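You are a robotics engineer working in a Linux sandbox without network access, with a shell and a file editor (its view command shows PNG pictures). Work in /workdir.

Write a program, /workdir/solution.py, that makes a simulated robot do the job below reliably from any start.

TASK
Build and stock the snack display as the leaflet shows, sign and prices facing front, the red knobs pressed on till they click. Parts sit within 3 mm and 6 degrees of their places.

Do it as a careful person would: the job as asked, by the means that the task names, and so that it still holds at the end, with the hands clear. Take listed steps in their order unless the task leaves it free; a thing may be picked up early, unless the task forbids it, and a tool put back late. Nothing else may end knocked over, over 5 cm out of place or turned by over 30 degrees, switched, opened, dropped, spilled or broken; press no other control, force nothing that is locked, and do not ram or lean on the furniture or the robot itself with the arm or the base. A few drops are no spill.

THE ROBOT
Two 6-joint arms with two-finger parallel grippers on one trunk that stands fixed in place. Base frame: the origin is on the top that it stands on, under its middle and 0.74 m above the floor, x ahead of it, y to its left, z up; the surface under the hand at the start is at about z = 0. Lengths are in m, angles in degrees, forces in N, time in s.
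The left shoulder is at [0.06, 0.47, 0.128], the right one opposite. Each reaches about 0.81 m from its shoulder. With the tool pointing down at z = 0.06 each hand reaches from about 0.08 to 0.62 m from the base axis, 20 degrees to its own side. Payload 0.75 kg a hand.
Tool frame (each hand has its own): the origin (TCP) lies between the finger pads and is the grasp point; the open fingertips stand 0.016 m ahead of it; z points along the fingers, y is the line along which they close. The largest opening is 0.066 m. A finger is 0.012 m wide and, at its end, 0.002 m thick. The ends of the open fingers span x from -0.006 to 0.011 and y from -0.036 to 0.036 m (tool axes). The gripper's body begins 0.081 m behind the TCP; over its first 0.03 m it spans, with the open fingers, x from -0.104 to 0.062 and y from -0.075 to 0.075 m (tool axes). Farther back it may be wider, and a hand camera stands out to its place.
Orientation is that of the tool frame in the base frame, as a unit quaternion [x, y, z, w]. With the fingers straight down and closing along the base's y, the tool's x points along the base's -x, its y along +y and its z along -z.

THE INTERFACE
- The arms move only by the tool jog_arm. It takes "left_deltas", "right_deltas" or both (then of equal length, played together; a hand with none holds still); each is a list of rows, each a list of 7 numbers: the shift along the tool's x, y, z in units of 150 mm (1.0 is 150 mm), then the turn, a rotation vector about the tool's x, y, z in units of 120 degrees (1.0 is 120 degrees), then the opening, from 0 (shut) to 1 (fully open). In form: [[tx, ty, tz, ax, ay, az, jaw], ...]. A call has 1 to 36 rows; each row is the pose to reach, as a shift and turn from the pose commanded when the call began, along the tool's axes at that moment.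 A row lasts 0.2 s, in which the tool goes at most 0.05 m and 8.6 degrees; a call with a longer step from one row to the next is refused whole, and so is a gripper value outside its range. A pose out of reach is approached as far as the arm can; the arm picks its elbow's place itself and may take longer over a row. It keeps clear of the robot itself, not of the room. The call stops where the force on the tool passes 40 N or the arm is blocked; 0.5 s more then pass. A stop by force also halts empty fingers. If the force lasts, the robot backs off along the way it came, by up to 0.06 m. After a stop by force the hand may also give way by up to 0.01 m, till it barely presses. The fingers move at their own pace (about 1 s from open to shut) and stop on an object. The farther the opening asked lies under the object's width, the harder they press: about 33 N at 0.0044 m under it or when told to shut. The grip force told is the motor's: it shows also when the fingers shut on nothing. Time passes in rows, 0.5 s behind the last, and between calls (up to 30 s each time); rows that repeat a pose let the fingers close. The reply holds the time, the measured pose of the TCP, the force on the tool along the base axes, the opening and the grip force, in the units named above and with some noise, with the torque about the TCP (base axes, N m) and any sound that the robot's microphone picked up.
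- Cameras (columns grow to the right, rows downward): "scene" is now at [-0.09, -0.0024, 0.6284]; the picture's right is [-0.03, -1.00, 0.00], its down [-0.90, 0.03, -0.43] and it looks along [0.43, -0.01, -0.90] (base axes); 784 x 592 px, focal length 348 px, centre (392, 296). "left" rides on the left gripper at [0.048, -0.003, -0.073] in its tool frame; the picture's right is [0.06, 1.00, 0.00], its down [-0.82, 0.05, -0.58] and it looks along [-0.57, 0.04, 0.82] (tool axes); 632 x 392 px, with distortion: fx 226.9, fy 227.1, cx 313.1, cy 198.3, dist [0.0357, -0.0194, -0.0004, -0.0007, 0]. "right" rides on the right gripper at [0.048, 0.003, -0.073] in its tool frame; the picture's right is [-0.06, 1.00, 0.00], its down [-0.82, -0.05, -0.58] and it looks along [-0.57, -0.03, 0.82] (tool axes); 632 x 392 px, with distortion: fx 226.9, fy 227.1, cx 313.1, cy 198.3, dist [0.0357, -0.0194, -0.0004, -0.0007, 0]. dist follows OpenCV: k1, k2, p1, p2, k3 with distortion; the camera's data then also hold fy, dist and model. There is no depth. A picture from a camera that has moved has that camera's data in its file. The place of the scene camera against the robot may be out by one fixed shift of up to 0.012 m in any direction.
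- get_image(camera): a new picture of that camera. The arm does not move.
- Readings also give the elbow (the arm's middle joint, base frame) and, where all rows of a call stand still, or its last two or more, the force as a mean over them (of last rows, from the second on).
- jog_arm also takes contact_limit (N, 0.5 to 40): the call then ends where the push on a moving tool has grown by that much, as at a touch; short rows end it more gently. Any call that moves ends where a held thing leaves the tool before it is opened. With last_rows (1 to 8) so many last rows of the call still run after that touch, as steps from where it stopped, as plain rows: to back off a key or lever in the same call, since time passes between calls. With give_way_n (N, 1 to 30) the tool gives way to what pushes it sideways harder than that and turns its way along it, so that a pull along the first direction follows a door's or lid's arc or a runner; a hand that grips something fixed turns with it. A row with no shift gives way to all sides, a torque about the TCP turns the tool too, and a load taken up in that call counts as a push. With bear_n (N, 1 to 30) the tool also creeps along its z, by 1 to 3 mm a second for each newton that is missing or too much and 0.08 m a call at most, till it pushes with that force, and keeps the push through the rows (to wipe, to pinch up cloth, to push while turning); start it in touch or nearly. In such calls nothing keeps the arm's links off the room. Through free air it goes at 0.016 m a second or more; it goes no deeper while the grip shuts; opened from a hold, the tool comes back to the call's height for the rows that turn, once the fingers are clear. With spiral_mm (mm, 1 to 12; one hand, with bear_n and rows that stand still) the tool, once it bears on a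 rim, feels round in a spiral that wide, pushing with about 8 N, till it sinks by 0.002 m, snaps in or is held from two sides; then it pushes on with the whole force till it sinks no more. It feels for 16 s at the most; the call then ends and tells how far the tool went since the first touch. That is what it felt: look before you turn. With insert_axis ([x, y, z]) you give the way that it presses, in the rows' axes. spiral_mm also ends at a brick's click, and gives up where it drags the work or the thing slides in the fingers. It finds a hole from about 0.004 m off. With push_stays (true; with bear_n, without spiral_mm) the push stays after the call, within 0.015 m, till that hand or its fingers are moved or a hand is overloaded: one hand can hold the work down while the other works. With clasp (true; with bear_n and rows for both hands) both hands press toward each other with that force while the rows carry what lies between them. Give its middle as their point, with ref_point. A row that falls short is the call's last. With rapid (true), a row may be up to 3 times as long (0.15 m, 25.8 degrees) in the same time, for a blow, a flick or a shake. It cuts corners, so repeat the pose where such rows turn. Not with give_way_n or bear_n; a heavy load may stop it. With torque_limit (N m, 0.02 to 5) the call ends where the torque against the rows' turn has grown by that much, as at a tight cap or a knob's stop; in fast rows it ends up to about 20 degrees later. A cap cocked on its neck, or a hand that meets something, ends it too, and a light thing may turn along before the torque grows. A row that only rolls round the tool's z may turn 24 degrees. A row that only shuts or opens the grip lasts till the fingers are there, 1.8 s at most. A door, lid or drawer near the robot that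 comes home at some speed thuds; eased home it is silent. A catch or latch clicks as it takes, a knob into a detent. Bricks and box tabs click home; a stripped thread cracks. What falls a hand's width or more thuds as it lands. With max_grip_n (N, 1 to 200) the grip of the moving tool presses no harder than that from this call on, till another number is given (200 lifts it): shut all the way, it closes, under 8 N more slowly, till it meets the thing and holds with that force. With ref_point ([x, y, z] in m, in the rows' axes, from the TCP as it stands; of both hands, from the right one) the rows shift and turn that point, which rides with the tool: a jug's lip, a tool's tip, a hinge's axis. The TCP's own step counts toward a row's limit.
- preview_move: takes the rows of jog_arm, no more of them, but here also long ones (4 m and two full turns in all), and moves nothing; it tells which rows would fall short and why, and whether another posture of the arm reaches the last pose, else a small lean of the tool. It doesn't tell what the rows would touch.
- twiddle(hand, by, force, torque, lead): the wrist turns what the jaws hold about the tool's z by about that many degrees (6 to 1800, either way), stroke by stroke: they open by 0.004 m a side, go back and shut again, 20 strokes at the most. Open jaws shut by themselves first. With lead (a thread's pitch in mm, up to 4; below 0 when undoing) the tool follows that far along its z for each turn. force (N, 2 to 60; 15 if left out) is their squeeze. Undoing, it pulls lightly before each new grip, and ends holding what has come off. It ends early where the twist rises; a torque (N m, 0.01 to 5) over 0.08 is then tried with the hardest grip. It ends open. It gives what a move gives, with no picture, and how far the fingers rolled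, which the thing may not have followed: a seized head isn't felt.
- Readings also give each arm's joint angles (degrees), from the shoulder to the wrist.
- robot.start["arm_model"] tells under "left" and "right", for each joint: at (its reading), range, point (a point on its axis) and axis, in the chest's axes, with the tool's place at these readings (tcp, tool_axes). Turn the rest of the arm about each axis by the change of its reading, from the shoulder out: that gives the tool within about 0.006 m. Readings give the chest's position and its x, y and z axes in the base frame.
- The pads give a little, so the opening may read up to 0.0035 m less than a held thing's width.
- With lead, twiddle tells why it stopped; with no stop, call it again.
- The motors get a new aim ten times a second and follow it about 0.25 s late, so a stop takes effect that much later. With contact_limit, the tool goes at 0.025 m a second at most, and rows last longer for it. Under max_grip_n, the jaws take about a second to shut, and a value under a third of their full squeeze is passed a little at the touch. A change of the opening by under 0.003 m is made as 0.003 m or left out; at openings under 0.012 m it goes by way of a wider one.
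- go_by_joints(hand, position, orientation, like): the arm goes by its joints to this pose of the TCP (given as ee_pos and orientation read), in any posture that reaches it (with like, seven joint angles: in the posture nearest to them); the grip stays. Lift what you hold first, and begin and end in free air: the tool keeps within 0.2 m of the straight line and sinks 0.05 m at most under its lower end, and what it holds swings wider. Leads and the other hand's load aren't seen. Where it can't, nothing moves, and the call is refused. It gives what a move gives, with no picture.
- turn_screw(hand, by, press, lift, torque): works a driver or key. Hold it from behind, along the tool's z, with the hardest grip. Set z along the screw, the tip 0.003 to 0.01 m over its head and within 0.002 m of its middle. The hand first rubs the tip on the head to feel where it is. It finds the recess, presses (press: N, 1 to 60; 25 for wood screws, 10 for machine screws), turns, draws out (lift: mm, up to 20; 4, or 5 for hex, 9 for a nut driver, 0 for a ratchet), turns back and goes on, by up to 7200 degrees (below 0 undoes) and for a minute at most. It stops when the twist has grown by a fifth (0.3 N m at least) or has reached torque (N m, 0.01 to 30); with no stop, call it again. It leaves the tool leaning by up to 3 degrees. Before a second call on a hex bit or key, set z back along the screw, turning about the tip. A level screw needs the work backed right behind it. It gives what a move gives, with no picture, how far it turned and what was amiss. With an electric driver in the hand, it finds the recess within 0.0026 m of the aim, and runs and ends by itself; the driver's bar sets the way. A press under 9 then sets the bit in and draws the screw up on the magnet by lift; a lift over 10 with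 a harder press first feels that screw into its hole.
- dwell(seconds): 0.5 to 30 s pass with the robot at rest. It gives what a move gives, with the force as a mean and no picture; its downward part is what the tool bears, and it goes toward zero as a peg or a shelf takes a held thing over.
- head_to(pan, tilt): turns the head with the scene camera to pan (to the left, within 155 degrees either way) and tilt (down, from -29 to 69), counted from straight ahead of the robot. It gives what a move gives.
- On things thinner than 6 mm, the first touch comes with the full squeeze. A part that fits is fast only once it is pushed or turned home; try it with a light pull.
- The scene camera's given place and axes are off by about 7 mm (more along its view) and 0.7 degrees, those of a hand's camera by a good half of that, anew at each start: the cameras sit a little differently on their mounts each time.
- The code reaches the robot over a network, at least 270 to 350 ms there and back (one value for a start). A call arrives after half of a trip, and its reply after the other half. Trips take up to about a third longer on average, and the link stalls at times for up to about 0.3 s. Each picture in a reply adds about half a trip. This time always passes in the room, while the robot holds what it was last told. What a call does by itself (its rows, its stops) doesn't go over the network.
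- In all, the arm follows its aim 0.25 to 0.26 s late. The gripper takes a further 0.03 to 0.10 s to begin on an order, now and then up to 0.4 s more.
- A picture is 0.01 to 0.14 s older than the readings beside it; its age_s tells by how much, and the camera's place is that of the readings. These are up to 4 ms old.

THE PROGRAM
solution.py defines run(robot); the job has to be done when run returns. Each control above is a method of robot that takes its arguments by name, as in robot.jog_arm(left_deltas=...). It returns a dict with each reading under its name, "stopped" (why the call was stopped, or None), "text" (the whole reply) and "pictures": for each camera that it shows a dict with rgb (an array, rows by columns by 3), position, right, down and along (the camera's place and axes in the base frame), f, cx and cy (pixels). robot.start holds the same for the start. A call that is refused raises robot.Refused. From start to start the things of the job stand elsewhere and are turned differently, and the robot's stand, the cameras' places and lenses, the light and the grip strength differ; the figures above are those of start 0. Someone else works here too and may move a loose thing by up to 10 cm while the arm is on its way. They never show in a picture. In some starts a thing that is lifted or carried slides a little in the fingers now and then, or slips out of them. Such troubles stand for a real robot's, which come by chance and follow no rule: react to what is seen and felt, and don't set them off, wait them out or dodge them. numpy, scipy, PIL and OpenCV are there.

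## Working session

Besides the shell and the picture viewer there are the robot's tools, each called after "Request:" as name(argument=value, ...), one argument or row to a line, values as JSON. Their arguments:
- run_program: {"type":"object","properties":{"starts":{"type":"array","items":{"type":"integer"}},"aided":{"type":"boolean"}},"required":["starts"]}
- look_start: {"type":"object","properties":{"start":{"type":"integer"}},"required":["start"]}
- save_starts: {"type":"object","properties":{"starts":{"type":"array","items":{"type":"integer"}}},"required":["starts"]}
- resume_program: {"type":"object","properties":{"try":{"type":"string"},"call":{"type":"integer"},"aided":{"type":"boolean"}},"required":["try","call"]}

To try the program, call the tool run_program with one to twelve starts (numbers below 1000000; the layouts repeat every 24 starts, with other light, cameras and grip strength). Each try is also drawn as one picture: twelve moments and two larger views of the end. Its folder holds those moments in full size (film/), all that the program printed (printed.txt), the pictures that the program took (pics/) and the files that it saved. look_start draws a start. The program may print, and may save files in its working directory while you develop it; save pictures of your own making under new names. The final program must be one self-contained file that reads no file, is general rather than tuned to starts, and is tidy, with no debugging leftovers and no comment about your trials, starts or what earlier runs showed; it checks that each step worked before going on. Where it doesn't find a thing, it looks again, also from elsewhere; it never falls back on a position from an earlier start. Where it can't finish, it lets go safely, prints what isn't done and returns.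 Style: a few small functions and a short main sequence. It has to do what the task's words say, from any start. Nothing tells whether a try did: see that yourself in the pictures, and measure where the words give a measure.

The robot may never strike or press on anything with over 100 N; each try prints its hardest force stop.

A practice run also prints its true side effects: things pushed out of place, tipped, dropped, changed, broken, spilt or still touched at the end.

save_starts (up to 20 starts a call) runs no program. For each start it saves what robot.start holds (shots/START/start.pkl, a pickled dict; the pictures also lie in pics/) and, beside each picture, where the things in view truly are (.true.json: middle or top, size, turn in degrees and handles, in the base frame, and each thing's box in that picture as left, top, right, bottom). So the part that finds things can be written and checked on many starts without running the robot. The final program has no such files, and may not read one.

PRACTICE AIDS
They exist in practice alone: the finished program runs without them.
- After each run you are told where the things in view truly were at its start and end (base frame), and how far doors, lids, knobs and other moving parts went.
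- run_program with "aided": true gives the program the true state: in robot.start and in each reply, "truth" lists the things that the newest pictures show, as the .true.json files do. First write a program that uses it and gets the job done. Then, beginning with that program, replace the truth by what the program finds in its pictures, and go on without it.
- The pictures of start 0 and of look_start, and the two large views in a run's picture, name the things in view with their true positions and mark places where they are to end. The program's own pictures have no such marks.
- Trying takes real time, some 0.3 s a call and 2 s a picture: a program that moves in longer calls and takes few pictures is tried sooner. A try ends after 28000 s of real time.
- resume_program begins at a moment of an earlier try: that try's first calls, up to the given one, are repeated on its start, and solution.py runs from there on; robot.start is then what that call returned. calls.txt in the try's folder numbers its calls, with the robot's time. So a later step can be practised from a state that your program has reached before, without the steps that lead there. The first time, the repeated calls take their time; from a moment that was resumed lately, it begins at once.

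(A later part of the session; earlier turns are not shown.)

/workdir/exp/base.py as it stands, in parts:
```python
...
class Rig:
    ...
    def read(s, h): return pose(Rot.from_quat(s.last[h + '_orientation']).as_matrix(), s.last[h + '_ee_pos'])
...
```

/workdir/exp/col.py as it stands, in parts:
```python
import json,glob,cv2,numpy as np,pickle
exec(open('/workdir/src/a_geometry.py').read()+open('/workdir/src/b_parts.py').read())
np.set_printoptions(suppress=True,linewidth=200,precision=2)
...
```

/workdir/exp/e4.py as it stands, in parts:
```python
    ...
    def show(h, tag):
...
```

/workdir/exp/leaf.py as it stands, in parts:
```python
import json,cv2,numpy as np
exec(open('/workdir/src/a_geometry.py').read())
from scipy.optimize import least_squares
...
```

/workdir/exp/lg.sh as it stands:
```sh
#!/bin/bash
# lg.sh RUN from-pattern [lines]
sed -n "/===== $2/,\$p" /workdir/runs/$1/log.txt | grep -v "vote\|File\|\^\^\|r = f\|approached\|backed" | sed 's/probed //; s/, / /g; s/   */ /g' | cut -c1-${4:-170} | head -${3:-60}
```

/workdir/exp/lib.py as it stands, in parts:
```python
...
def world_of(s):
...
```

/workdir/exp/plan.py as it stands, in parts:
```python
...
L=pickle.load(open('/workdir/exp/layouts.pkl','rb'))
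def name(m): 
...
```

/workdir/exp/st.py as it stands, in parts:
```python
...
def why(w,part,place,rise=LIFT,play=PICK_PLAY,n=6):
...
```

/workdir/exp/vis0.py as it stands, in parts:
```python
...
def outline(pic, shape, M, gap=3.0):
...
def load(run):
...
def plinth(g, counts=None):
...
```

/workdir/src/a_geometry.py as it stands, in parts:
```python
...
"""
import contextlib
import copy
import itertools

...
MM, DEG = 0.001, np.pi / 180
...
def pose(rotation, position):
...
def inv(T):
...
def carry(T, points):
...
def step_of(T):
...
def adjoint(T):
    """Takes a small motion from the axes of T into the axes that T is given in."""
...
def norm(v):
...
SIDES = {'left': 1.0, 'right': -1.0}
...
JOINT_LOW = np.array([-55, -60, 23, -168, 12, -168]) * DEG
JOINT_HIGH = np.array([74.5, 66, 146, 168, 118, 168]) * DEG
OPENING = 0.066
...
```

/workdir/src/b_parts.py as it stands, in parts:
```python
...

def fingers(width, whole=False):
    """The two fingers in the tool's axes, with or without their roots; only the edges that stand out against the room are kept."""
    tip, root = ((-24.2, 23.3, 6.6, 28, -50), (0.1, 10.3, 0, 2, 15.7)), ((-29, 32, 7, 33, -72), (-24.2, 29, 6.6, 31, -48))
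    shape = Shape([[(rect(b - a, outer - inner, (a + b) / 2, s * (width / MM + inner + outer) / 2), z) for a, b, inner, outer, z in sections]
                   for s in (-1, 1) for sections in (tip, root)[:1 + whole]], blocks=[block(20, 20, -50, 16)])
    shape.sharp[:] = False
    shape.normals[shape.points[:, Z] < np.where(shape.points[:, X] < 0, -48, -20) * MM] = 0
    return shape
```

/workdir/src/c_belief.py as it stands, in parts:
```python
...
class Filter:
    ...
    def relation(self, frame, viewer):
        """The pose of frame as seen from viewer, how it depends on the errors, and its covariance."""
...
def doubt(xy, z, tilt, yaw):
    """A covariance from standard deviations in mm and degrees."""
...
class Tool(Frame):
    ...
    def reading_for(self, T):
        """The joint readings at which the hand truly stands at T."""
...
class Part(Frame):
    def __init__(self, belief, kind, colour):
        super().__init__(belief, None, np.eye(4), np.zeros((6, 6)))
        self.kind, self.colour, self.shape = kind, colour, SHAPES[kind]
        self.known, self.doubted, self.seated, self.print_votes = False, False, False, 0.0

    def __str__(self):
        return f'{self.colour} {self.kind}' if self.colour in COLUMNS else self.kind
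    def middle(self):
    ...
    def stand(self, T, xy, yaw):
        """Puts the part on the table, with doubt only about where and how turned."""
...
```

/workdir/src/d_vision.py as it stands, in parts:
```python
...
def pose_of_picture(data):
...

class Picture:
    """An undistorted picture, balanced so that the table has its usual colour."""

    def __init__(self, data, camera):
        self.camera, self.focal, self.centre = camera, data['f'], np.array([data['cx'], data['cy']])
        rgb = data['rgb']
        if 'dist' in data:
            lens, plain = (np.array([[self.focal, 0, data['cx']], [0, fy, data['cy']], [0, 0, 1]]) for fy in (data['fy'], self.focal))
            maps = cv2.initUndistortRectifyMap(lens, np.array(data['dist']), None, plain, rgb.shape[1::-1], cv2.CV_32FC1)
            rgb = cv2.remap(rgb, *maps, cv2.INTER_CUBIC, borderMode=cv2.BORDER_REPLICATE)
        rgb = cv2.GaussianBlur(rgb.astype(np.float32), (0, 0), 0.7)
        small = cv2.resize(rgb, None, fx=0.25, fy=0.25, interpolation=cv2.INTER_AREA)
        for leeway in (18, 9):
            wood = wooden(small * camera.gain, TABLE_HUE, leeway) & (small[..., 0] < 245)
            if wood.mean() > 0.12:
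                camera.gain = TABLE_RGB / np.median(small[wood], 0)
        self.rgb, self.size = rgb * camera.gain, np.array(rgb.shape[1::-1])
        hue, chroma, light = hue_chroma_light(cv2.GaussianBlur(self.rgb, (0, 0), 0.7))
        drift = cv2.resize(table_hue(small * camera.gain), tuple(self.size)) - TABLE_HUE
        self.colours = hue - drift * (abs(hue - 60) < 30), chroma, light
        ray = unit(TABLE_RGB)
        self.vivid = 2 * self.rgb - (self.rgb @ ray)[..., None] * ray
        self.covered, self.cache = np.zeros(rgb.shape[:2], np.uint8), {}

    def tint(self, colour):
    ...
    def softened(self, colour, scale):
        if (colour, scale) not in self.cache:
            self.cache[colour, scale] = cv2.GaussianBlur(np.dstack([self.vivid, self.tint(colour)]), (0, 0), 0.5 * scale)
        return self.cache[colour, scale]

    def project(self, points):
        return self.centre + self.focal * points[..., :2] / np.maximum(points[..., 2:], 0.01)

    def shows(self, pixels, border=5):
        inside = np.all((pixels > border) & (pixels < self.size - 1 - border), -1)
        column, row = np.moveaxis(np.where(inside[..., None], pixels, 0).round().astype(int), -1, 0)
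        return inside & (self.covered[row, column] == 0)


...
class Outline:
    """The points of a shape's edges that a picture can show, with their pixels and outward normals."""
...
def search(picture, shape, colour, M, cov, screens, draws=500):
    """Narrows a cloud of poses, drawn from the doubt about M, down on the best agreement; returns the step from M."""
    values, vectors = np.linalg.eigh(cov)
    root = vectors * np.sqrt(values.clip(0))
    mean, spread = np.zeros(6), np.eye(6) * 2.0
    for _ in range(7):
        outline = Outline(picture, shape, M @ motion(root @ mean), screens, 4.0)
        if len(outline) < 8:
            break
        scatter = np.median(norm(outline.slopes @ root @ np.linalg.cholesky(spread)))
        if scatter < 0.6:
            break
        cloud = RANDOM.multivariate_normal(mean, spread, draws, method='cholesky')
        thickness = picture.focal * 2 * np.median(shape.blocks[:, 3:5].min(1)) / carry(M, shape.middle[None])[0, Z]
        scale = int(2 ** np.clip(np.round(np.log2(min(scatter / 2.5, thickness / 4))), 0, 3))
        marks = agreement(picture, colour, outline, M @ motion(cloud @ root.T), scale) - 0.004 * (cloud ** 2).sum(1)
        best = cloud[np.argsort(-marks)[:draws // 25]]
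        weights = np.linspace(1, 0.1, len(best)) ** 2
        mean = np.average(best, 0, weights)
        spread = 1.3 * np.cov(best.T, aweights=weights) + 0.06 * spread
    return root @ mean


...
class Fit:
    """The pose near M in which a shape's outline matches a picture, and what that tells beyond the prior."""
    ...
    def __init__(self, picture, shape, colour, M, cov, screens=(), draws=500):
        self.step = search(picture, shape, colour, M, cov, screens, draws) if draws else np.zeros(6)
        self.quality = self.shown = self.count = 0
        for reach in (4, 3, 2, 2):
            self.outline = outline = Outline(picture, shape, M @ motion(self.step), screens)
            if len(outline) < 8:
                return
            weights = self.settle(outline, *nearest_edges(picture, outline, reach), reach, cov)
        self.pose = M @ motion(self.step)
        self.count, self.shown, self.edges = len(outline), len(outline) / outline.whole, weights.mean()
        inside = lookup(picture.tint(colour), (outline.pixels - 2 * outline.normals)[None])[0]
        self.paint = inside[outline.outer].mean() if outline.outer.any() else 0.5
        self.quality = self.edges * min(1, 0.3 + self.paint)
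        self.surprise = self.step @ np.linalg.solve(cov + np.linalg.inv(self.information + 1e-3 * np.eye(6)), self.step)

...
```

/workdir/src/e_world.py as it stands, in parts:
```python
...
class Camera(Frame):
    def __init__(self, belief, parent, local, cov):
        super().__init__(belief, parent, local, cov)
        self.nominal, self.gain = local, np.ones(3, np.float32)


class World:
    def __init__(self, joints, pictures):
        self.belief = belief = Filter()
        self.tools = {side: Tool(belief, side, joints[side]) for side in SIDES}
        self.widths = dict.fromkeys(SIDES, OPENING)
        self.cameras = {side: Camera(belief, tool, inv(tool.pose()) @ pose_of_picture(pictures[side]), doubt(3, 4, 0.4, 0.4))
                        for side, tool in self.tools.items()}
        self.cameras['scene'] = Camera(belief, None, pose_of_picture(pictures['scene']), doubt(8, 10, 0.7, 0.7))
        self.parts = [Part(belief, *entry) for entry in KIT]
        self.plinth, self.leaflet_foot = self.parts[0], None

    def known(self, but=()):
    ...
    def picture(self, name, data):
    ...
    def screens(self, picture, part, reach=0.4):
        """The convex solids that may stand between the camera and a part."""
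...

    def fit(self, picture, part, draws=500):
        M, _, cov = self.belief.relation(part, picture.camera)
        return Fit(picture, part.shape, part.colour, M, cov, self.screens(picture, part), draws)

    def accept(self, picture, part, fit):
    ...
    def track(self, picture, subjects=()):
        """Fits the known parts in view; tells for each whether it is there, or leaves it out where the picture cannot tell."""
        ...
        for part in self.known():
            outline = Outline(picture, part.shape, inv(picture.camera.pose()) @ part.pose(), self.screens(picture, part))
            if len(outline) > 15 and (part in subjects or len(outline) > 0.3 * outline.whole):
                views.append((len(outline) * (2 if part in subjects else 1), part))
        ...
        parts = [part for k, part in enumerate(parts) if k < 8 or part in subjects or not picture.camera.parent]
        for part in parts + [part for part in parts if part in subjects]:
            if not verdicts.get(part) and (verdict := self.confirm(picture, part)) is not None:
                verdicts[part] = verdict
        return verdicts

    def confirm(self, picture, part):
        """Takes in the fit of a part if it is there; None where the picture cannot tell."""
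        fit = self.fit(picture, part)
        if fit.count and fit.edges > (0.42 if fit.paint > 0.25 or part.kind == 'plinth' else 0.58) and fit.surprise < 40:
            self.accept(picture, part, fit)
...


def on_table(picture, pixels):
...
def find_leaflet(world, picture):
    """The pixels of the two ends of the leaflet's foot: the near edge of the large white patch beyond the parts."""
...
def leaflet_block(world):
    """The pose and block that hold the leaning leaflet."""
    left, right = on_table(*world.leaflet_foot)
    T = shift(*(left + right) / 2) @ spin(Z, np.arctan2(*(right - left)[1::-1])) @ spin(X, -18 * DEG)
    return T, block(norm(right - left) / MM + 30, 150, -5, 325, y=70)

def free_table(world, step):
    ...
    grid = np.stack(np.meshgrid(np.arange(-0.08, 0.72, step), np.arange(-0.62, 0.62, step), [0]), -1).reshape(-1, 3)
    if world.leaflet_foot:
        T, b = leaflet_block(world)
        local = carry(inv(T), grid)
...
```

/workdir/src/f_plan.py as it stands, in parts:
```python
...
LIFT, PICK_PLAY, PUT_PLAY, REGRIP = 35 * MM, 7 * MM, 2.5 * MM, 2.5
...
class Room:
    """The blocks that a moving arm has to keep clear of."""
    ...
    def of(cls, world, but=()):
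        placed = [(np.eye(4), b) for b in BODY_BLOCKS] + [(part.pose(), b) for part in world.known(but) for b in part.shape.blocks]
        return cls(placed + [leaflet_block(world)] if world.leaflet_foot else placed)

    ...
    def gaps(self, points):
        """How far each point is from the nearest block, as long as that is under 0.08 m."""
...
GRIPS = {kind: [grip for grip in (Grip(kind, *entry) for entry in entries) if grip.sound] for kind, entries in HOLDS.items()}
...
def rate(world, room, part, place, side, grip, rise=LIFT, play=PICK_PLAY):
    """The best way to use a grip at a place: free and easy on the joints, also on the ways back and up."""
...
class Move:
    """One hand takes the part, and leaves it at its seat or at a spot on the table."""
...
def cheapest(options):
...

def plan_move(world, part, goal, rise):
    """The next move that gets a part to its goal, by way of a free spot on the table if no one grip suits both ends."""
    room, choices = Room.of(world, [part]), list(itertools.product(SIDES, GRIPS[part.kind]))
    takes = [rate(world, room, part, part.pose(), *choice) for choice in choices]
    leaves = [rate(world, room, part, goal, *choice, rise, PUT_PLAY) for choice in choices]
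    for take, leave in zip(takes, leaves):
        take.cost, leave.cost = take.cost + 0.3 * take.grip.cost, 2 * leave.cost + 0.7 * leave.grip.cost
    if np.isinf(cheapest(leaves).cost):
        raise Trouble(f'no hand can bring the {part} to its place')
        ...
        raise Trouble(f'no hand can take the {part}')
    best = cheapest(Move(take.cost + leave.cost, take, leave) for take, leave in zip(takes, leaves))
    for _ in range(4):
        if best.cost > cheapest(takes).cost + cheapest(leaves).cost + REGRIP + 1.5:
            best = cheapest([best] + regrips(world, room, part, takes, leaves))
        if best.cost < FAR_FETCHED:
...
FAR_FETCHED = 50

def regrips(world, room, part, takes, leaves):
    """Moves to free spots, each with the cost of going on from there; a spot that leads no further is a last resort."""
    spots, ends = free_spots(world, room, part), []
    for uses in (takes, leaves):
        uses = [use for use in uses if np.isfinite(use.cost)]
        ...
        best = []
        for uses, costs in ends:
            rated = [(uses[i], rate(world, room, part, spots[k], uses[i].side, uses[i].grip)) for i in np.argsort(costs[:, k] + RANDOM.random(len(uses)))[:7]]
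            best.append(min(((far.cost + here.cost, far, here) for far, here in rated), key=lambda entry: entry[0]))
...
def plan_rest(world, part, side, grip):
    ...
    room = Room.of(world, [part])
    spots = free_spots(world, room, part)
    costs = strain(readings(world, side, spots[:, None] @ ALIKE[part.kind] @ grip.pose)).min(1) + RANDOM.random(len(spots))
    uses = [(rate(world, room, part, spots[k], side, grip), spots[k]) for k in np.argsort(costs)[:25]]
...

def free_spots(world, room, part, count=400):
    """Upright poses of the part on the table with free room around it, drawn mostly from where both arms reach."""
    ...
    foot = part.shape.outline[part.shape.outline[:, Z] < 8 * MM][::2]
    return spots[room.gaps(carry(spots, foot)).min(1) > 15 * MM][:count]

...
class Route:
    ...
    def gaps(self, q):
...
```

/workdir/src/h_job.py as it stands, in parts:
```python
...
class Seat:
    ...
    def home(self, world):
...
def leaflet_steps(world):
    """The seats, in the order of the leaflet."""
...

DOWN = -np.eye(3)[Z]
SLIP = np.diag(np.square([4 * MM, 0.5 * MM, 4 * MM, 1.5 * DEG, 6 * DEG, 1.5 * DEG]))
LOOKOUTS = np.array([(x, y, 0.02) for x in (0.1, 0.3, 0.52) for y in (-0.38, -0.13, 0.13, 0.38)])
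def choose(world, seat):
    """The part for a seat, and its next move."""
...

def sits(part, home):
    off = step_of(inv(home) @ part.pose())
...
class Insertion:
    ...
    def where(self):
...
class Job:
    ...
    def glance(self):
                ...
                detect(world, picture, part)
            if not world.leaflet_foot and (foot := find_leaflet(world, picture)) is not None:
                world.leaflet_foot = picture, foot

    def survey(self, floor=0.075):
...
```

```bash
cd /workdir && exp/lg.sh 019_start7 "left knob" 32 190; exp/lg.sh 019_start3 "right knob" 14 190
```

```text
 105 240.2 ===== left knob
 105 240.2 glance
 106 240.2 look
 106 240.2 pick knob [270. 380. 16.] left w27@-2,21 lean-40 cost2.0
 107 244.5 grip 41.0 -> 41.0 0.0 tool moved [-0. -0.5 -0.1]
 110 255.3 look knob:ok(e0.75 p0.52 s3 n52 d0.9/0.1)
 112 259.4 look knob:ok(e0.65 p0.38 s0 n80 d0.4/0.0)
 114 264.7 grip 0.0 -> 24.8 23.9 tool moved [-0. -0.1 -0. ]
 116 266.8 look knob:ok(e0.59 p0.33 s1 n97 d0.7/0.8)
 116 266.8 in hand [-0.2 0.1 0.9 0.5 -0.7 -0. ]
 116 266.8 insert [ 0. -3.7 9. 24. 0. 0. ]
 118 276.2 look plinth:unseen knob:ok(e0.60 p0.53 s1 n99 d0.3/0.3) mast:unseen
 119 279.3 [-2.7 -3.7 7.7 23.4 -0.4 0.1] F [-3.5 3.2 -2.2] lined up False
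 121 281.0 look plinth:unseen knob:ok(e0.60 p0.53 s0 n97 d0.1/0.8) mast:unseen
 121 281.0 [0.2 -4.8 6.3 24.0 0.4 0.7] F [-4.1 2.6 -1.6] lined up False
 123 283.9 look plinth:unseen knob:ok(e0.61 p0.58 s0 n97 d0.1/0.2) mast:unseen
 123 283.9 [1.2 -4.5 14.4 24.1 0.3 -0.1] F [-4.5 3.4 -1.5] lined up False
 125 286.8 look plinth:unseen knob:ok(e0.62 p0.60 s0 n96 d0.2/0.5) mast:unseen
 125 286.8 [1.8 -3.9 12.2 24.6 0.4 0.2] F [-5.4 3.9 -1.2] lined up False
 131 295.4 look plinth:unseen knob:ok(e0.58 p0.53 s1 n97 d0.8/0.1) mast:unseen
 131 295.4 roll [0.1,-2.4,5.5] [-0.7,-1.2,3.2] [-0.7,0.2,0.3] [-0.7,-0.2,-4.6] [-1.2,-0.2,-5.6]
 131 295.4 [-0.6 -1.5 -5.3 -0.1 0.5 0.5] F [-5.9 6.5 -2.2] rolled True
 132 298.9 [-2.7 1.4 -5.9 1.3 2.1 0.4] F [5.6 -4.5 16.0] pressed 14
 133 301.0 reply {'heard': 'snap'}
 133 301.0 [-2.1 1.2 -10.6 2.2 2.9 0.4] F [4.4 -4.1 19.1] pressed 20
 134 303.1 [-1.1 0.4 -10.8 1.0 1.7 0.6] F [-4.2 5.3 3.9] pressed 1
 134 303.1 leave; in hand [-0.9 0.2 1.3 1.1 -2. 0. ]
 135 305.0 grip 43.0 -> 42.7 0.1 tool moved [ 0.7 -1.1 -11. ]
 137 307.4 look plinth:unseen knob:ok(e0.57 p0.37 s5 n88 d4.0/2.4)
 137 307.4 sits [-0.6 -1.4 3.5 1.5 1.9 0. ] False
 139 311.0 look plinth:unseen knob:ok(e0.78 p0.76 s1 n51 d1.0/3.9)
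 139 311.0 sits [-0.9 -2.1 2.7 -1.9 -0.3 0. ] False
 226 452.2 ===== right knob
 226 452.2 glance
 227 452.2 look
 227 452.2 pick knob [212. 299. 16.] left w27@-2,21 lean-40 cost2.0
 228 456.4 grip 41.0 -> 39.9 0.1 tool moved [ 0.4 0.5 -0.7]
 230 462.1 look knob:ok(e0.70 p0.31 s4 n54 d1.3/0.1)
 232 466.3 look knob:ok(e0.66 p0.61 s0 n82 d0.4/0.0)
 234 471.7 grip 0.0 -> 24.9 33.3 tool moved [ 0.1 -0.1 0.1]
 236 473.8 look knob:ok(e0.55 p0.41 s3 n101 d0.9/1.7)
 236 473.8 in hand [ 0.1 0.6 0.2 0.5 -1.6 0. ]
 236 473.8 insert [ -3.7 0. 9. 0. -24. 0. ]
 238 482.2 look plinth:unseen knob:ok(e0.57 p0.82 s1 n100 d0.5/1.3) mast:unseen
 239 485.7 [-3.2 0.8 8.9 -0.6 -23.5 0.0] F [-2.7 3.3 -2.5] lined up True
 241 487.4 look plinth:unseen knob:ok(e0.60 p0.85 s0 n99 d0.2/0.8) mast:unseen
```

```bash
cd /workdir && python exp/sheet.py 019_start7 118 121 131 137
```

```text
(no output)
```

View /workdir/v/a.jpg

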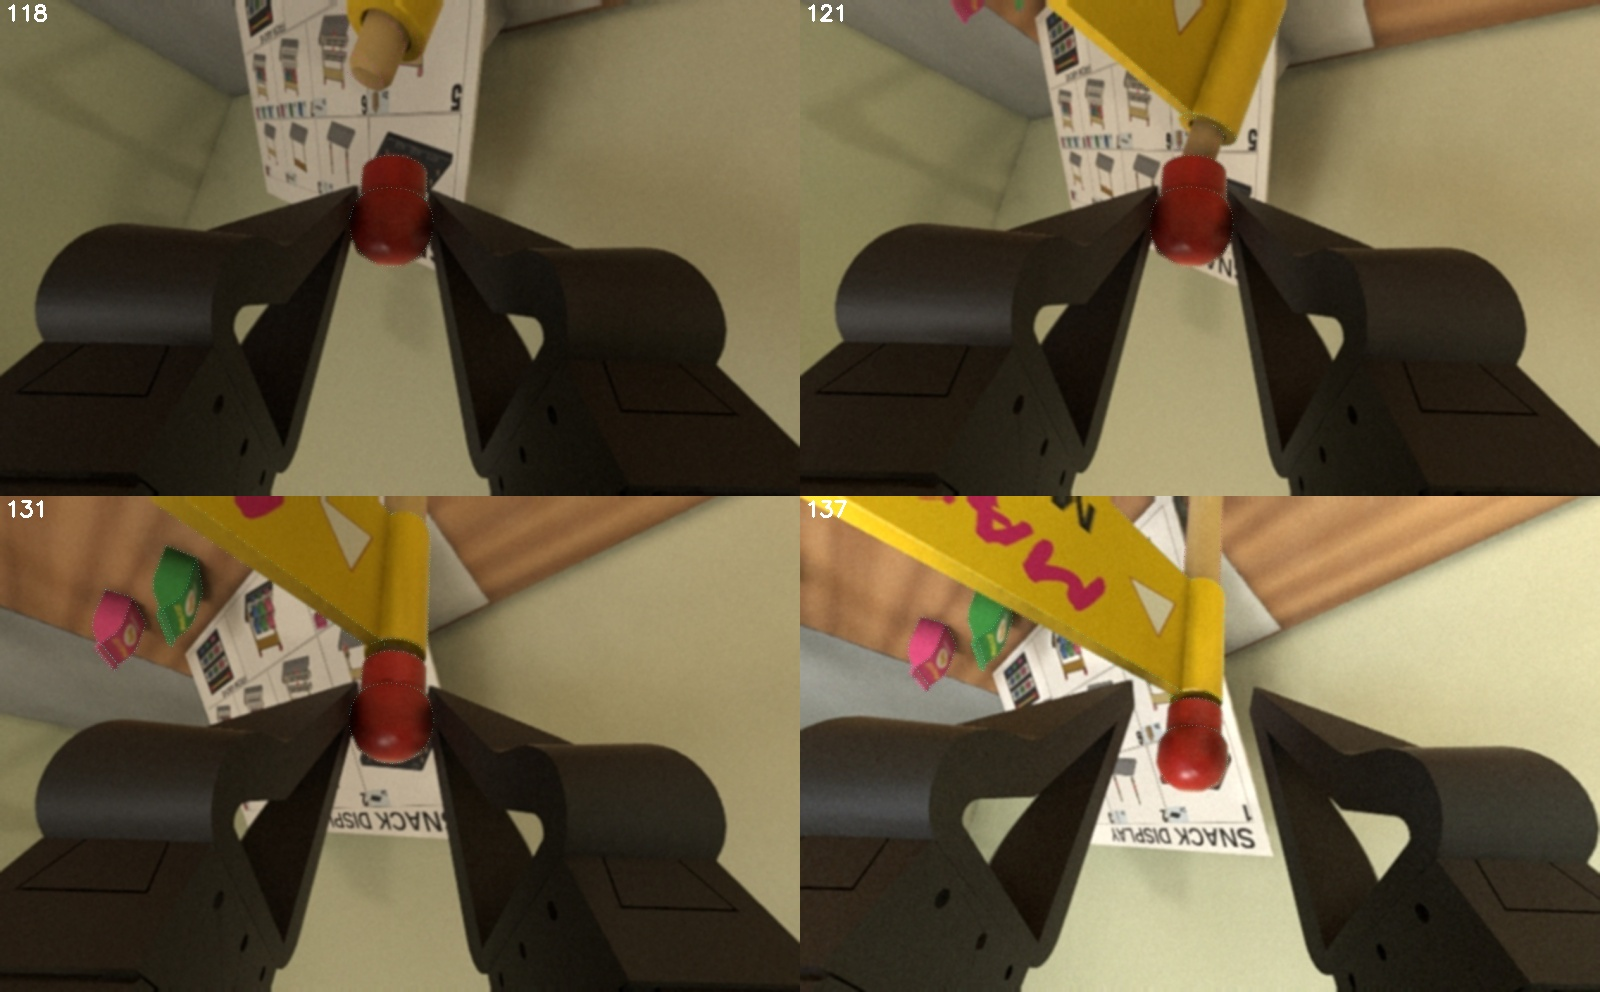

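```bash
cd /workdir && python - <<'P'
import cv2,numpy as np
a=cv2.imread('runs/019_start7/o0118.jpg')[0:300,450:800]; b=cv2.imread('runs/019_start7/o0121.jpg')[0:300,450:800]
cv2.imwrite('v/a.jpg',cv2.resize(np.hstack([a,b]),None,fx=1.6,fy=1.6))
P
```

```text
(no output)
```

View /workdir/v/a.jpg

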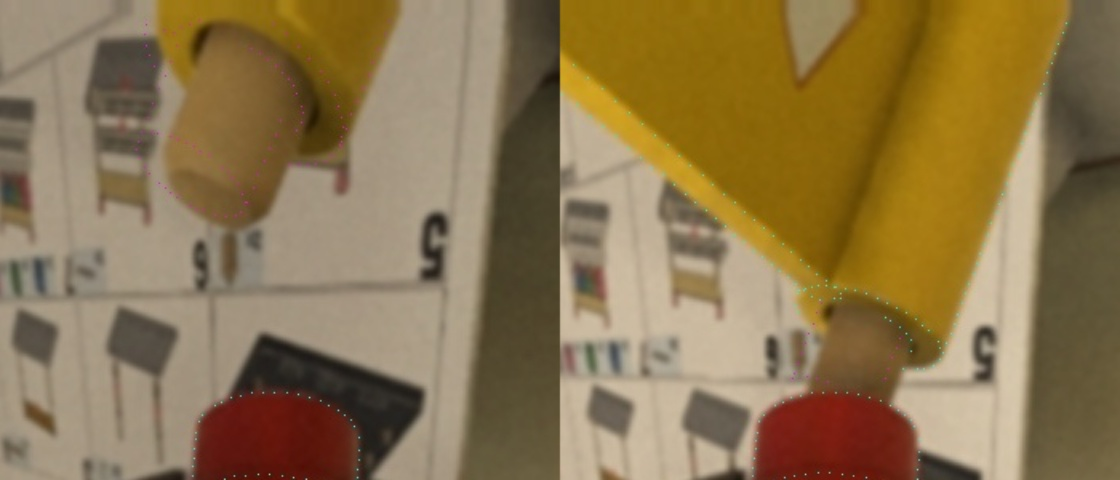

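```bash
cd /workdir && cp -r src src_019 && python - <<'P'
import re
def sub(f, a, b, n=1):
    s=open(f).read(); assert s.count(a)>=1, (f,a[:60]); assert n==0 or s.count(a)==n, (f,a[:60],s.count(a)); open(f,'w').write(s.replace(a,b))
V='src/d_vision.py'
sub(V,'''class Picture:
    """An undistorted picture, balanced so that the table has its usual colour."""

    def __init__(self, data, camera):
        self.camera, self.focal, self.centre = camera, data['f'], np.array([data['cx'], data['cy']])
        rgb = data['rgb']
''','''class View:
    """What a camera can show."""

    def __init__(self, data, camera):
        self.camera, self.focal, self.centre = camera, data['f'], np.array([data['cx'], data['cy']])
        self.size, self.covered = np.array(data['rgb'].shape[1::-1]), np.zeros(data['rgb'].shape[:2], np.uint8)

    def project(self, points):
        return self.centre + self.focal * points[..., :2] / np.maximum(points[..., 2:], 0.01)

    def shows(self, pixels, border=5):
        inside = np.all((pixels > border) & (pixels < self.size - 1 - border), -1)
        column, row = np.moveaxis(np.where(inside[..., None], pixels, 0).round().astype(int), -1, 0)
        return inside & (self.covered[row, column] == 0)


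class Picture(View):
    """An undistorted picture, balanced so that the table has its usual colour."""

    def __init__(self, data, camera):
        super().__init__(data, camera)
        rgb, self.cache = data['rgb'], {}
''')
sub(V,"        self.rgb, self.size = rgb * camera.gain, np.array(rgb.shape[1::-1])\n","        self.rgb = rgb * camera.gain\n")
sub(V,"        self.covered, self.cache = np.zeros(rgb.shape[:2], np.uint8), {}\n","")
sub(V,'''        return self.cache[colour, scale]

    def project(self, points):
        return self.centre + self.focal * points[..., :2] / np.maximum(points[..., 2:], 0.01)

    def shows(self, pixels, border=5):
        inside = np.all((pixels > border) & (pixels < self.size - 1 - border), -1)
        column, row = np.moveaxis(np.where(inside[..., None], pixels, 0).round().astype(int), -1, 0)
        return inside & (self.covered[row, column] == 0)
''','''        return self.cache[colour, scale]
''')
sub(V,"/ carry(M, shape.middle[None])[0, Z]\n","/ norm(carry(M, outline.points)).mean()\n")
sub(V,"        self.quality = self.shown = self.count = 0\n","        self.edges = self.shown = self.count = 0\n")
sub(V,"        self.quality = self.edges * min(1, 0.3 + self.paint)\n","")
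W='src/e_world.py'
sub(W,'''    def __init__(self, belief, parent, local, cov):
        super().__init__(belief, parent, local, cov)
        self.nominal, self.gain = local, np.ones(3, np.float32)
''','''    def __init__(self, belief, parent, data, cov):
        self.nominal = (inv(parent.pose()) if parent else np.eye(4)) @ pose_of_picture(data)
        super().__init__(belief, parent, self.nominal, cov)
        self.view, self.gain = View(data, self), np.ones(3, np.float32)
''')
sub(W,'''        self.cameras = {side: Camera(belief, tool, inv(tool.pose()) @ pose_of_picture(pictures[side]), doubt(3, 4, 0.4, 0.4))
                        for side, tool in self.tools.items()}
        self.cameras['scene'] = Camera(belief, None, pose_of_picture(pictures['scene']), doubt(8, 10, 0.7, 0.7))
''','''        self.cameras = {side: Camera(belief, tool, pictures[side], doubt(3, 4, 0.4, 0.4)) for side, tool in self.tools.items()}
        self.cameras['scene'] = Camera(belief, None, pictures['scene'], doubt(8, 10, 0.7, 0.7))
''')
sub(W,'''    def fit(self, picture, part, draws=500):
        M, _, cov = self.belief.relation(part, picture.camera)
        return Fit(picture, part.shape, part.colour, M, cov, self.screens(picture, part), draws)
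''','''    def outline(self, view, part):
        return Outline(view, part.shape, inv(view.camera.pose()) @ part.pose(), self.screens(view, part))

    def sight(self, side, T, parts, points):
        """How much of the parts a hand's camera would see around each of the points, with the hand at T."""
        tool = self.tools[side]
        here, tool.q = tool.q, tool.reading_for(T)
        seen = np.vstack([carry(part.pose(), self.outline(self.cameras[side].view, part).points) for part in parts])
        tool.q = here
        return np.exp(-norm(seen - points[:, None]) / (35 * MM)).sum(1)

    def fit(self, picture, part, leeway=0):
        M, _, cov = self.belief.relation(part, picture.camera)
        A = adjoint(inv(M))
        return Fit(picture, part.shape, part.colour, M, cov + leeway * A @ doubt(2, 2, 0.5, 0.5) @ A.T, self.screens(picture, part))
''')
sub(W,"            outline = Outline(picture, part.shape, inv(picture.camera.pose()) @ part.pose(), self.screens(picture, part))\n","            outline = self.outline(picture, part)\n")
sub(W,"(part in subjects or len(outline) > 0.3 * outline.whole)","(part in subjects or len(outline) > min(0.3 * outline.whole, 80))")
sub(W,'''        for part in parts + [part for part in parts if part in subjects]:
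            if not verdicts.get(part) and (verdict := self.confirm(picture, part)) is not None:
''','''        for part in parts + [part for part in parts if part in subjects]:
            if not verdicts.get(part) and (verdict := self.confirm(picture, part, part in subjects and picture.camera.parent)) is not None:
''')
sub(W,'''    def confirm(self, picture, part):
        """Takes in the fit of a part if it is there; None where the picture cannot tell."""
        fit = self.fit(picture, part)
''','''    def confirm(self, picture, part, thorough=False):
        """Takes in the fit of a part if it is there; None where the picture cannot tell."""
        fit = self.fit(picture, part)
        if thorough and fit.edges < 0.68 and (wider := self.fit(picture, part, 1)).edges > fit.edges + 0.1:
            fit = wider
''')
B='src/b_parts.py'
sub(B,"def fingers(width, whole=False):","@functools.lru_cache(maxsize=8)\ndef fingers(width, whole=False):")
sub('src/a_geometry.py',"import contextlib\nimport copy\nimport itertools","import collections\nimport contextlib\nimport copy\nimport functools\nimport itertools")
P
cat exp/plan.py; cat exp/mock.py | head -70
```

```text
"""planning only: python exp/plan.py layouts..."""
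exec(open('/workdir/exp/lib.py').read())
L=pickle.load(open('/workdir/exp/layouts.pkl','rb'))
def name(m): 
    G=m.grip.pose; p=(G@shift(x=2*MM))[:3,3]/MM; return '%s%d@%d,%d/%d'%(m.side[0].upper(),m.grip.width/MM+.5,round(p[0]),round(p[2]),np.arctan2(G[2,0],-G[2,2])/DEG+.5*np.sign(G[2,0]))
for s in [int(a) for a in sys.argv[1:] if a!='-v']:
    w,st=world_of(s); t0=time.time()
    for a,T in zip(w.parts,L[s]['poses']): a.stand(T,1,1)
    p=w.picture('scene',st['pictures']['scene']); w.leaflet_foot=(p,p.project(carry(inv(p.camera.pose()),L[s]['leaf'])))
    j=Job.__new__(Job); j.world=w; o=[]; n=0
    for seat in leaflet_steps(w):
        e=''
        for _ in range(4):
            try: a,m=choose(w,seat)
            except Trouble as t:
                e+=' !!'+str(t); a=[a for a in w.parts if a.kind==seat.kind and seat.colour in (None,a.colour) and not a.seated][0]; break
            e+=' '+name(m)+'(%.0f)'%m.cost
            if m.spot is None: break
            a.stand(m.spot,1,1); n+=1
        a.local=seat.home(w); a.seated=True; seat.part=a; o+=[seat.kind[:3]+e] if '-v' in sys.argv or '!' in e or m.cost>7 or e.count('(')>2 else []
    print(s,'yaw %.0f'%(np.arctan2(w.plinth.pose()[1,0],w.plinth.pose()[0,0])/DEG),'%.0fs'%(time.time()-t0),'regrips',n,'; '.join(o),flush=True)
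"""python exp/mock.py LAYOUT [seed]: runs solution.py on a crude kinematic stand-in"""
import sys,pickle,os,time
exec(compile(open(os.environ.get('SOL','/workdir/solution.py')).read(),'solution.py','exec'))
np.set_printoptions(suppress=True,linewidth=200,precision=2)
RGB={'black':(70,70,72),'yellow':(225,185,20),'white':(235,235,230),'pink':(215,75,120),'green':(50,150,50),'blue':(35,85,175),'red':(190,25,22),'tan':(205,170,100)}
EV={k:[int(x) for x in os.environ.get(k.upper(),'').split()] for k in ('drop','move')}
class Mock:
    grabs=0
    class Refused(Exception): pass
    def __init__(s,n,seed=0):
        s.rng=r=np.random.default_rng(seed+n); L=pickle.load(open('/workdir/exp/layouts.pkl','rb'))[n]; st=pickle.load(open(f'/workdir/shots/{n}/start.pkl','rb'))
        s.T=[T.copy() for T in L['poses']]; s.leaf=L['leaf']; s.data=st['pictures']; s.t=0; s.calls=s.pics=0; s.warn=set(); s.shapes=[SHAPES[k] for k,_ in KIT]
        s.q={h:joints_in(st,h) for h in SIDES}; s.cmd={h:forward(h,s.q[h]) for h in SIDES}; s.w=dict.fromkeys(SIDES,0.066); s.held=dict.fromkeys(SIDES)
        s.off={h:r.normal(0,1.1*DEG,6) for h in SIDES}; s.h=np.array([0.15,.9,0.5,0.3,0.33,0.15])*DEG*r.uniform(.85,1.15,6)
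        s.nom={h:inv(s.cmd[h])@pose_of_picture(s.data[h]) for h in SIDES}; s.scene=pose_of_picture(s.data['scene'])
        s.err={c:motion(r.normal(0,[.002]*3+[.003]*3)*(2 if c=='scene' else 1)) for c in s.data}
        s.start=dict(s.reply(),pictures={c:s.render(c) for c in s.data})
    def true(s,h): return forward(h,s.q[h]+s.off[h])
    def reply(s,stopped=None):
        r=dict(stopped=stopped,text='',time=round(s.t,1))
        for h in SIDES:
            T=forward(h,s.q[h]); r.update({h+'_ee_pos':T[:3,3].round(4).tolist(),h+'_orientation':Rotation.from_matrix(T[:3,:3]).as_quat().round(3).tolist(),h+'_width':s.w[h],h+'_contact_force':[0,0,0],h+'_finger_force':0})
        return r
    def render(s,c):
        d=dict(s.data[c]); d.pop('dist',0); C0=s.scene if c=='scene' else forward(c,s.q[c])@s.nom[c]; C=(s.scene if c=='scene' else s.true(c)@s.nom[c])@s.err[c]; M=inv(C)
        d.update(position=C0[:3,3],right=C0[:3,0],down=C0[:3,1],along=C0[:3,2]); H,W=d['rgb'].shape[:2]; im=np.zeros((2*H,2*W,3),'u1')+np.array([178,130,85],'u1')
        def poly(P,col):
            P=carry(M,P); Q=[]
            for a,b in zip(P,np.roll(P,-1,0)):
                if a[2]>.01: Q.append(a)
                if (a[2]>.01)!=(b[2]>.01): Q.append(a+(b-a)*(.01-a[2])/(b[2]-a[2]))
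            if len(Q)>2: Q=np.array(Q); cv2.fillConvexPoly(im,(((d['f']*Q[:,:2]/Q[:,2:]+[d['cx'],d['cy']])*2+.5).clip(-9000,9000)*16).astype('i4'),[float(x) for x in col],8,4)
        a,b=s.leaf; n=np.cross([0,0,1],unit(b-a))*.13+[0,0,.27]; poly(np.array([a,b,b+n,a+n]),(230,230,228))
        items=[(k,T,S,RGB[KIT[k][1]]) for k,(T,S) in enumerate(zip(s.T,s.shapes))]; faces=[]
        if c!='scene': items.append((-1,s.true(c),fingers(s.w[c]),(30,30,32)))
        for k,T,S,col in items:
            eye=(inv(T)@C)[:3,3]; kind=KIT[k][0] if k>=0 else ''
            for j,(P,V) in enumerate(zip(S.planes,S.hulls)):
                dist=9 if kind=='plinth' and j==0 else 1+norm(carry(T,V.mean(0)[None])[0]-C[:3,3])-.3*T[2,3]+.1*(kind=='shelf')-(k<0)-1.5*(kind=='bag' and any(v and v[0]==k for v in s.held.values()))
                for p in P[P[:,:3]@eye>P[:,3]]:
                    v=V[abs(V@p[:3]-p[3])<3e-6]
                    if len(v)<3: continue
                    u=v-v.mean(0); v=v[np.argsort(np.arctan2(np.cross(u[0],u)@p[:3],u@u[0]))]
                    faces.append((dist,carry(T,v),np.array(RGB['tan'] if kind=='plinth' and j else col)*(.78+.22*(T[:3,:3]@p[:3])@[-.4,.3,.86])))
                if j==0:
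                    rims={'plinth':[(disc(12.5,x,78),22) for x in (-98,98)]+[(rect(37,15,x,-82),22) for x in (-66,0,66)],'shelf':[(disc(4.4,x),24) for x in (-108,108)]+[(rect(53,27,x),24) for x in (-66,0,66)]}.get(kind,[])
                    faces+=[(dist-1e-6,carry(T,np.c_[r,np.full(len(r),z)]*MM),np.array(col)*.55) for r,z in rims if eye[2]>z*MM]
                if (kind,j) in (('tag',0),('header',2)) and eye[1]<-.007:
                    x,y,z=(12,-7,(16,29)) if kind=='tag' else (50,-3,(36,47)); faces.append((dist-1e-6,carry(T,np.array([[-x,y,z[0]],[x,y,z[0]],[x,y,z[1]],[-x,y,z[1]]])*MM),(240,240,240) if kind=='tag' else (200,30,30)))
        for _,P,col in sorted(faces,key=lambda f:-f[0]): poly(P,col)
        d['rgb']=np.clip(cv2.GaussianBlur(cv2.resize(im,(W,H),interpolation=cv2.INTER_AREA),(0,0),.7)+s.rng.normal(0,2,(H,W,3)),0,255).astype('u1'); return d
    def get_image(s,camera): s.t+=.5; s.pics+=1; return dict(pictures={camera:s.render(camera)})
    def head_to(s,pan,tilt):
        s.scene=shift(-.08,0,.64)@spin(Z,pan*DEG)@pose(Rotation.from_matrix([[0,0,1],[-1,0,0],[0,-1,0]]),(0,0,0))@spin(X,-tilt*DEG); return s.reply()
    def preview_move(s,**k): return dict(text='every row is in reach',stopped=None)
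    def dwell(s,seconds): return s.reply()
    def free(s,k,R,r):
        room=Room([(np.eye(4),b) for b in BODY_BLOCKS]+[(T,b) for j,(T,S) in enumerate(zip(s.T,s.shapes)) if j!=k and T[2,3]<.005+.02*(k>0) for b in S.blocks])
        while True:
            T=shift(*s.T[k][:2,3]+s.rng.normal(0,r,2))@R
            if room.gaps(carry(T,s.shapes[k].outline)).min()>.01: return T
    def check(s,h):
        k=s.held[h] and s.held[h][0]; m,r=arm_balls(h,s.q[h]+s.off[h],s.w[h])
        for j,(T,S) in enumerate(zip(s.T,s.shapes)):
            if j!=k and norm(T[:3,3]-m[0])<.45:
                g=Room([(T,b) for b in S.blocks]).gaps(m)-r
                if g.min()<-.003 and not (KIT[j][0] in('shelf','bag') and g[PALM].min()>0 and norm((inv(T)@s.true(h))[1:2,3])<.016) and (j,k) not in s.warn: s.warn.add((j,k)); print('   MOCK: arm',h,'ball',g.argmin(),'hits',KIT[j],round(g.min()*1e3,1))
    def jog_arm(s,left_deltas=None,right_deltas=None,**o):
        h='left' if left_deltas else 'right'; rows=np.array(left_deltas or right_deltas); s.calls+=1; s.t+=.9+.2*len(rows)
        P=s.cmd[h]@motion(rows[:,:6]*([.15]*3+[120*DEG]*3)); D=step_of(inv(np.array([s.cmd[h],*P[:-1]]))@P)
```

```bash
cd /workdir && cat > exp/ed.py <<'P'
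def sub(f, a, b, n=1):
    f='/workdir/'+f; s=open(f).read(); assert s.count(a)>=1, (f,a[:70]); assert n==0 or s.count(a)==n, (f,a[:70],s.count(a)); open(f,'w').write(s.replace(a,b))
A,B,C,V,W,F,G,H=['src/'+n+'.py' for n in 'a_geometry b_parts c_belief d_vision e_world f_plan g_arm h_job'.split()]
P
python - <<'P'
exec(open('/workdir/exp/ed.py').read())
sub(W,"    left, right = on_table(*world.leaflet_foot)\n","    left, right = on_table(world.cameras['scene'].view, world.leaflet_foot)\n")
sub(W,"    if world.leaflet_foot:\n","    if world.leaflet_foot is not None:\n")
sub(F,"        return cls(placed + [leaflet_block(world)] if world.leaflet_foot else placed)","        return cls(placed if world.leaflet_foot is None else placed + [leaflet_block(world)])")
sub(H,'''            if not world.leaflet_foot and (foot := find_leaflet(world, picture)) is not None:
                world.leaflet_foot = picture, foot
''','''            if world.leaflet_foot is None:
                world.leaflet_foot = find_leaflet(world, picture)
''')
sub(C,"        self.known, self.doubted, self.seated, self.print_votes = False, False, False, 0.0\n","        self.known, self.doubted, self.seated, self.print_votes = False, False, False, 0.0\n        self.tried = collections.Counter()\n")
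sub(F,'''def plan_move(world, part, goal, rise):
    """The next move that gets a part to its goal, by way of a free spot on the table if no one grip suits both ends."""
    room, choices = Room.of(world, [part]), list(itertools.product(SIDES, GRIPS[part.kind]))
    takes = [rate(world, room, part, part.pose(), *choice) for choice in choices]
    leaves = [rate(world, room, part, goal, *choice, rise, PUT_PLAY) for choice in choices]
    for take, leave in zip(takes, leaves):
        take.cost, leave.cost = take.cost + 0.3 * take.grip.cost, 2 * leave.cost + 0.7 * leave.grip.cost
''','''def plan_move(world, part, goal, rise, later=None):
    """The next move that gets a part to its goal, by way of a free spot on the table if no one grip suits both ends.

    With later, the room as it will be at the part's turn, the move ends at a spot where the part can wait for that.
    """
    room, choices = Room.of(world, [part]), list(itertools.product(SIDES, GRIPS[part.kind]))
    takes = [rate(world, room, part, part.pose(), *choice) for choice in choices]
    leaves = [rate(world, later or room, part, goal, *choice, rise, PUT_PLAY) for choice in choices]
    for take, leave in zip(takes, leaves):
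        worn = sum(count * np.exp(-norm(step_of(inv(grip.pose) @ take.grip.pose)) / 0.3) for (side, grip), count in part.tried.items() if side == take.side)
        take.cost, leave.cost = take.cost + 0.3 * take.grip.cost + worn, 2 * leave.cost + 0.7 * leave.grip.cost + worn
''')
sub(F,'''    best = cheapest(Move(take.cost + leave.cost, take, leave) for take, leave in zip(takes, leaves))
''','''    best = cheapest(Move(np.inf if later else take.cost + leave.cost, take, leave) for take, leave in zip(takes, leaves))
''')
sub(F,"regrips(world, room, part, takes, leaves))","regrips(world, (room, later or room), part, takes, leaves))")
sub(F,"def regrips(world, room, part, takes, leaves):","def regrips(world, rooms, part, takes, leaves):")
sub(F,"    spots, ends = free_spots(world, room, part), []\n","    spots, ends = free_spots(world, rooms, part), []\n")
sub(F,"        for uses, costs in ends:\n","        for room, (uses, costs) in zip(rooms, ends):\n")
sub(F,"    spots = free_spots(world, room, part)\n","    spots = free_spots(world, [room], part)\n")
sub(F,"def free_spots(world, room, part, count=400):","def free_spots(world, rooms, part, count=400):")
sub(F,"    return spots[room.gaps(carry(spots, foot)).min(1) > 15 * MM][:count]","    return spots[np.min([room.gaps(carry(spots, foot)) for room in rooms], (0, 2)) > 15 * MM][:count]")
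sub(H,'''def sits(part, home):''','''def foresee(world, seats):
    """Builds in thought. Returns a part that the display would be in the way of by its turn, with a move that prevents it."""
    future, seats = copy.deepcopy((world, seats))
    for seat in seats:
        waiting = list(filter(seat.takes, future.known()))
        if seat.part or not waiting or not all(bearer.part for bearer, _ in seat.bearers):
            continue
        part, cost = waiting[0], np.inf
        with contextlib.suppress(Trouble):
            part, move = choose(future, seat)
            cost = move.cost
        if cost > AWKWARD:
            with contextlib.suppress(Trouble):
                real = world.parts[future.parts.index(part)]
                early = plan_move(world, real, seat.home(future), seat.depth + 8 * MM, Room.of(future, [part]))
                if early.cost < min(cost - 2, FAR_FETCHED):
                    return real, early
        part.local, part.seated, seat.part = seat.home(future), True, part
    return None


def sits(part, home):''')
sub(H,"DOWN = -np.eye(3)[Z]\n","DOWN, AWKWARD = -np.eye(3)[Z], 8\n")
sub(A,"[74.5, 66, 146, 168, 118, 168]","[74.5, 66, 153, 168, 118, 168]")
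sub('exp/plan.py',"w.leaflet_foot=(p,p.project(carry(inv(p.camera.pose()),L[s]['leaf'])))","w.leaflet_foot=p.project(carry(inv(p.camera.pose()),L[s]['leaf']))")
sub('exp/plan.py',"    for seat in leaflet_steps(w):\n","""    seats=leaflet_steps(w)
    for _ in range(8):
        f=foresee(w,seats)
        if not f: break
        o+=['STAGE %s %s(%.0f)'%(f[0],name(f[1]),f[1].cost)]; f[0].stand(f[1].spot,1,1)
    for seat in seats:
""")
P
export OMP_NUM_THREADS=1; (python exp/plan.py 4 5 8 13 > /tmp/p1.txt 2>&1 &) ; python exp/plan.py 15 17 21 22 > /tmp/p2.txt 2>&1; sleep 20; cat /tmp/p1.txt /tmp/p2.txt
```

```text
4 yaw 91 26s regrips 1 STAGE blue tag R14@5,31/-40(7); tag !!no hand can bring the green tag to its place
5 yaw -80 19s regrips 4 
8 yaw 13 27s regrips 2 STAGE blue bag L26@-3,37/-40(5)
15 yaw 0 15s regrips 1 tag !!no hand can bring the blue tag to its place
17 yaw -85 24s regrips 2 STAGE pink bag L26@-3,37/-40(5)
21 yaw -92 28s regrips 4 STAGE blue bag L52@0,50/-20(4)
22 yaw 179 32s regrips 5 STAGE blue bag L52@0,72/-60(5)
```

```bash
cd /workdir && sleep 15; cat /tmp/p1.txt | tail -1; cat > exp/t9.py <<'P'
exec(open('/workdir/exp/st.py').read())
L=pickle.load(open('/workdir/exp/layouts.pkl','rb'))
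def built(s,upto):
    w,st=world_of(s)
    for a,T in zip(w.parts,L[s]['poses']): a.stand(T,1,1)
    p=w.picture('scene',st['pictures']['scene']); w.leaflet_foot=p.project(carry(inv(p.camera.pose()),L[s]['leaf']))
    for seat in leaflet_steps(w):
        a=next(filter(seat.takes,w.known()))
        if seat.name==upto: return w,a,seat
        a.local=seat.home(w); a.seated=True; seat.part=a
if __name__=='__main__':
  for s,n in ((4,'green tag'),(15,'blue tag')):
    w,a,seat=built(s,n); print(s,w.plinth.pose()[:2,3],seat.home(w)[:3,3]); why(w,a,seat.home(w),20*MM,PUT_PLAY,5)
P
OMP_NUM_THREADS=1 python exp/t9.py
```

```text
8 yaw 13 27s regrips 2 STAGE blue bag L26@-3,37/-40(5)
4 [0.32 0.01] [0.4  0.02 0.01]
left 36 [-0. 38.] -10 over [ -18.  -21.  -30. -159.  -40. -109.] palm [ 7. 16. 16.] tips [-0.2  6.6  8.4]
right 36 [-0. 38.] -10 over [ -17.  -13.  -14. -160.  -33. -111.] palm [3. 8. 7.] tips [-0.2  6.6  8.4]
left 36 [-0. 33.] -10 over [ -18.  -21.  -30. -159.  -41. -109.] palm [ 2. 14. 14.] tips [-0.6  5.   7. ]
right 36 [-0. 33.] -10 over [ -17.  -13.  -15. -160.  -34. -111.] palm [2. 7. 6.] tips [-0.6  5.   7. ]
left 36 [-0. 38.] -5 over [ -20.  -18.  -24. -164.  -34. -112.] palm [0. 7. 5.] tips [ 5.4 14.1 14. ]
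15 [ 0.44 -0.01] [ 0.5  -0.09  0.01]
right 36 [-0. 38.] 0 over [ -34.   -9.   -4. -168.  -22.  -37.] palm [2. 7. 6.] tips [ 9.1 16.8 15.2]
right 36 [-0. 33.] 0 over [ -34.  -10.   -6. -168.  -23.  -37.] palm [1. 6. 5.] tips [ 5.  15.2 13.7]
right 36 [ 0. 38.] -5 over [ -35.  -14.  -15. -164.  -31. -117.] palm [-4.  5.  5.] tips [ 8.6 16.1 14.8]
right 36 [-0. 38.] 5 over [ -35.  -15.  -17. -164.  -31.  -39.] palm [-5.  1.  1.] tips [ 8.2 15.9 14.4]
right 36 [ 0. 38.] -10 over [ -36.  -18.  -23. -160.  -38. -115.] palm [-5.  0.  0.] tips [ 7.8 15.4 14. ]
```

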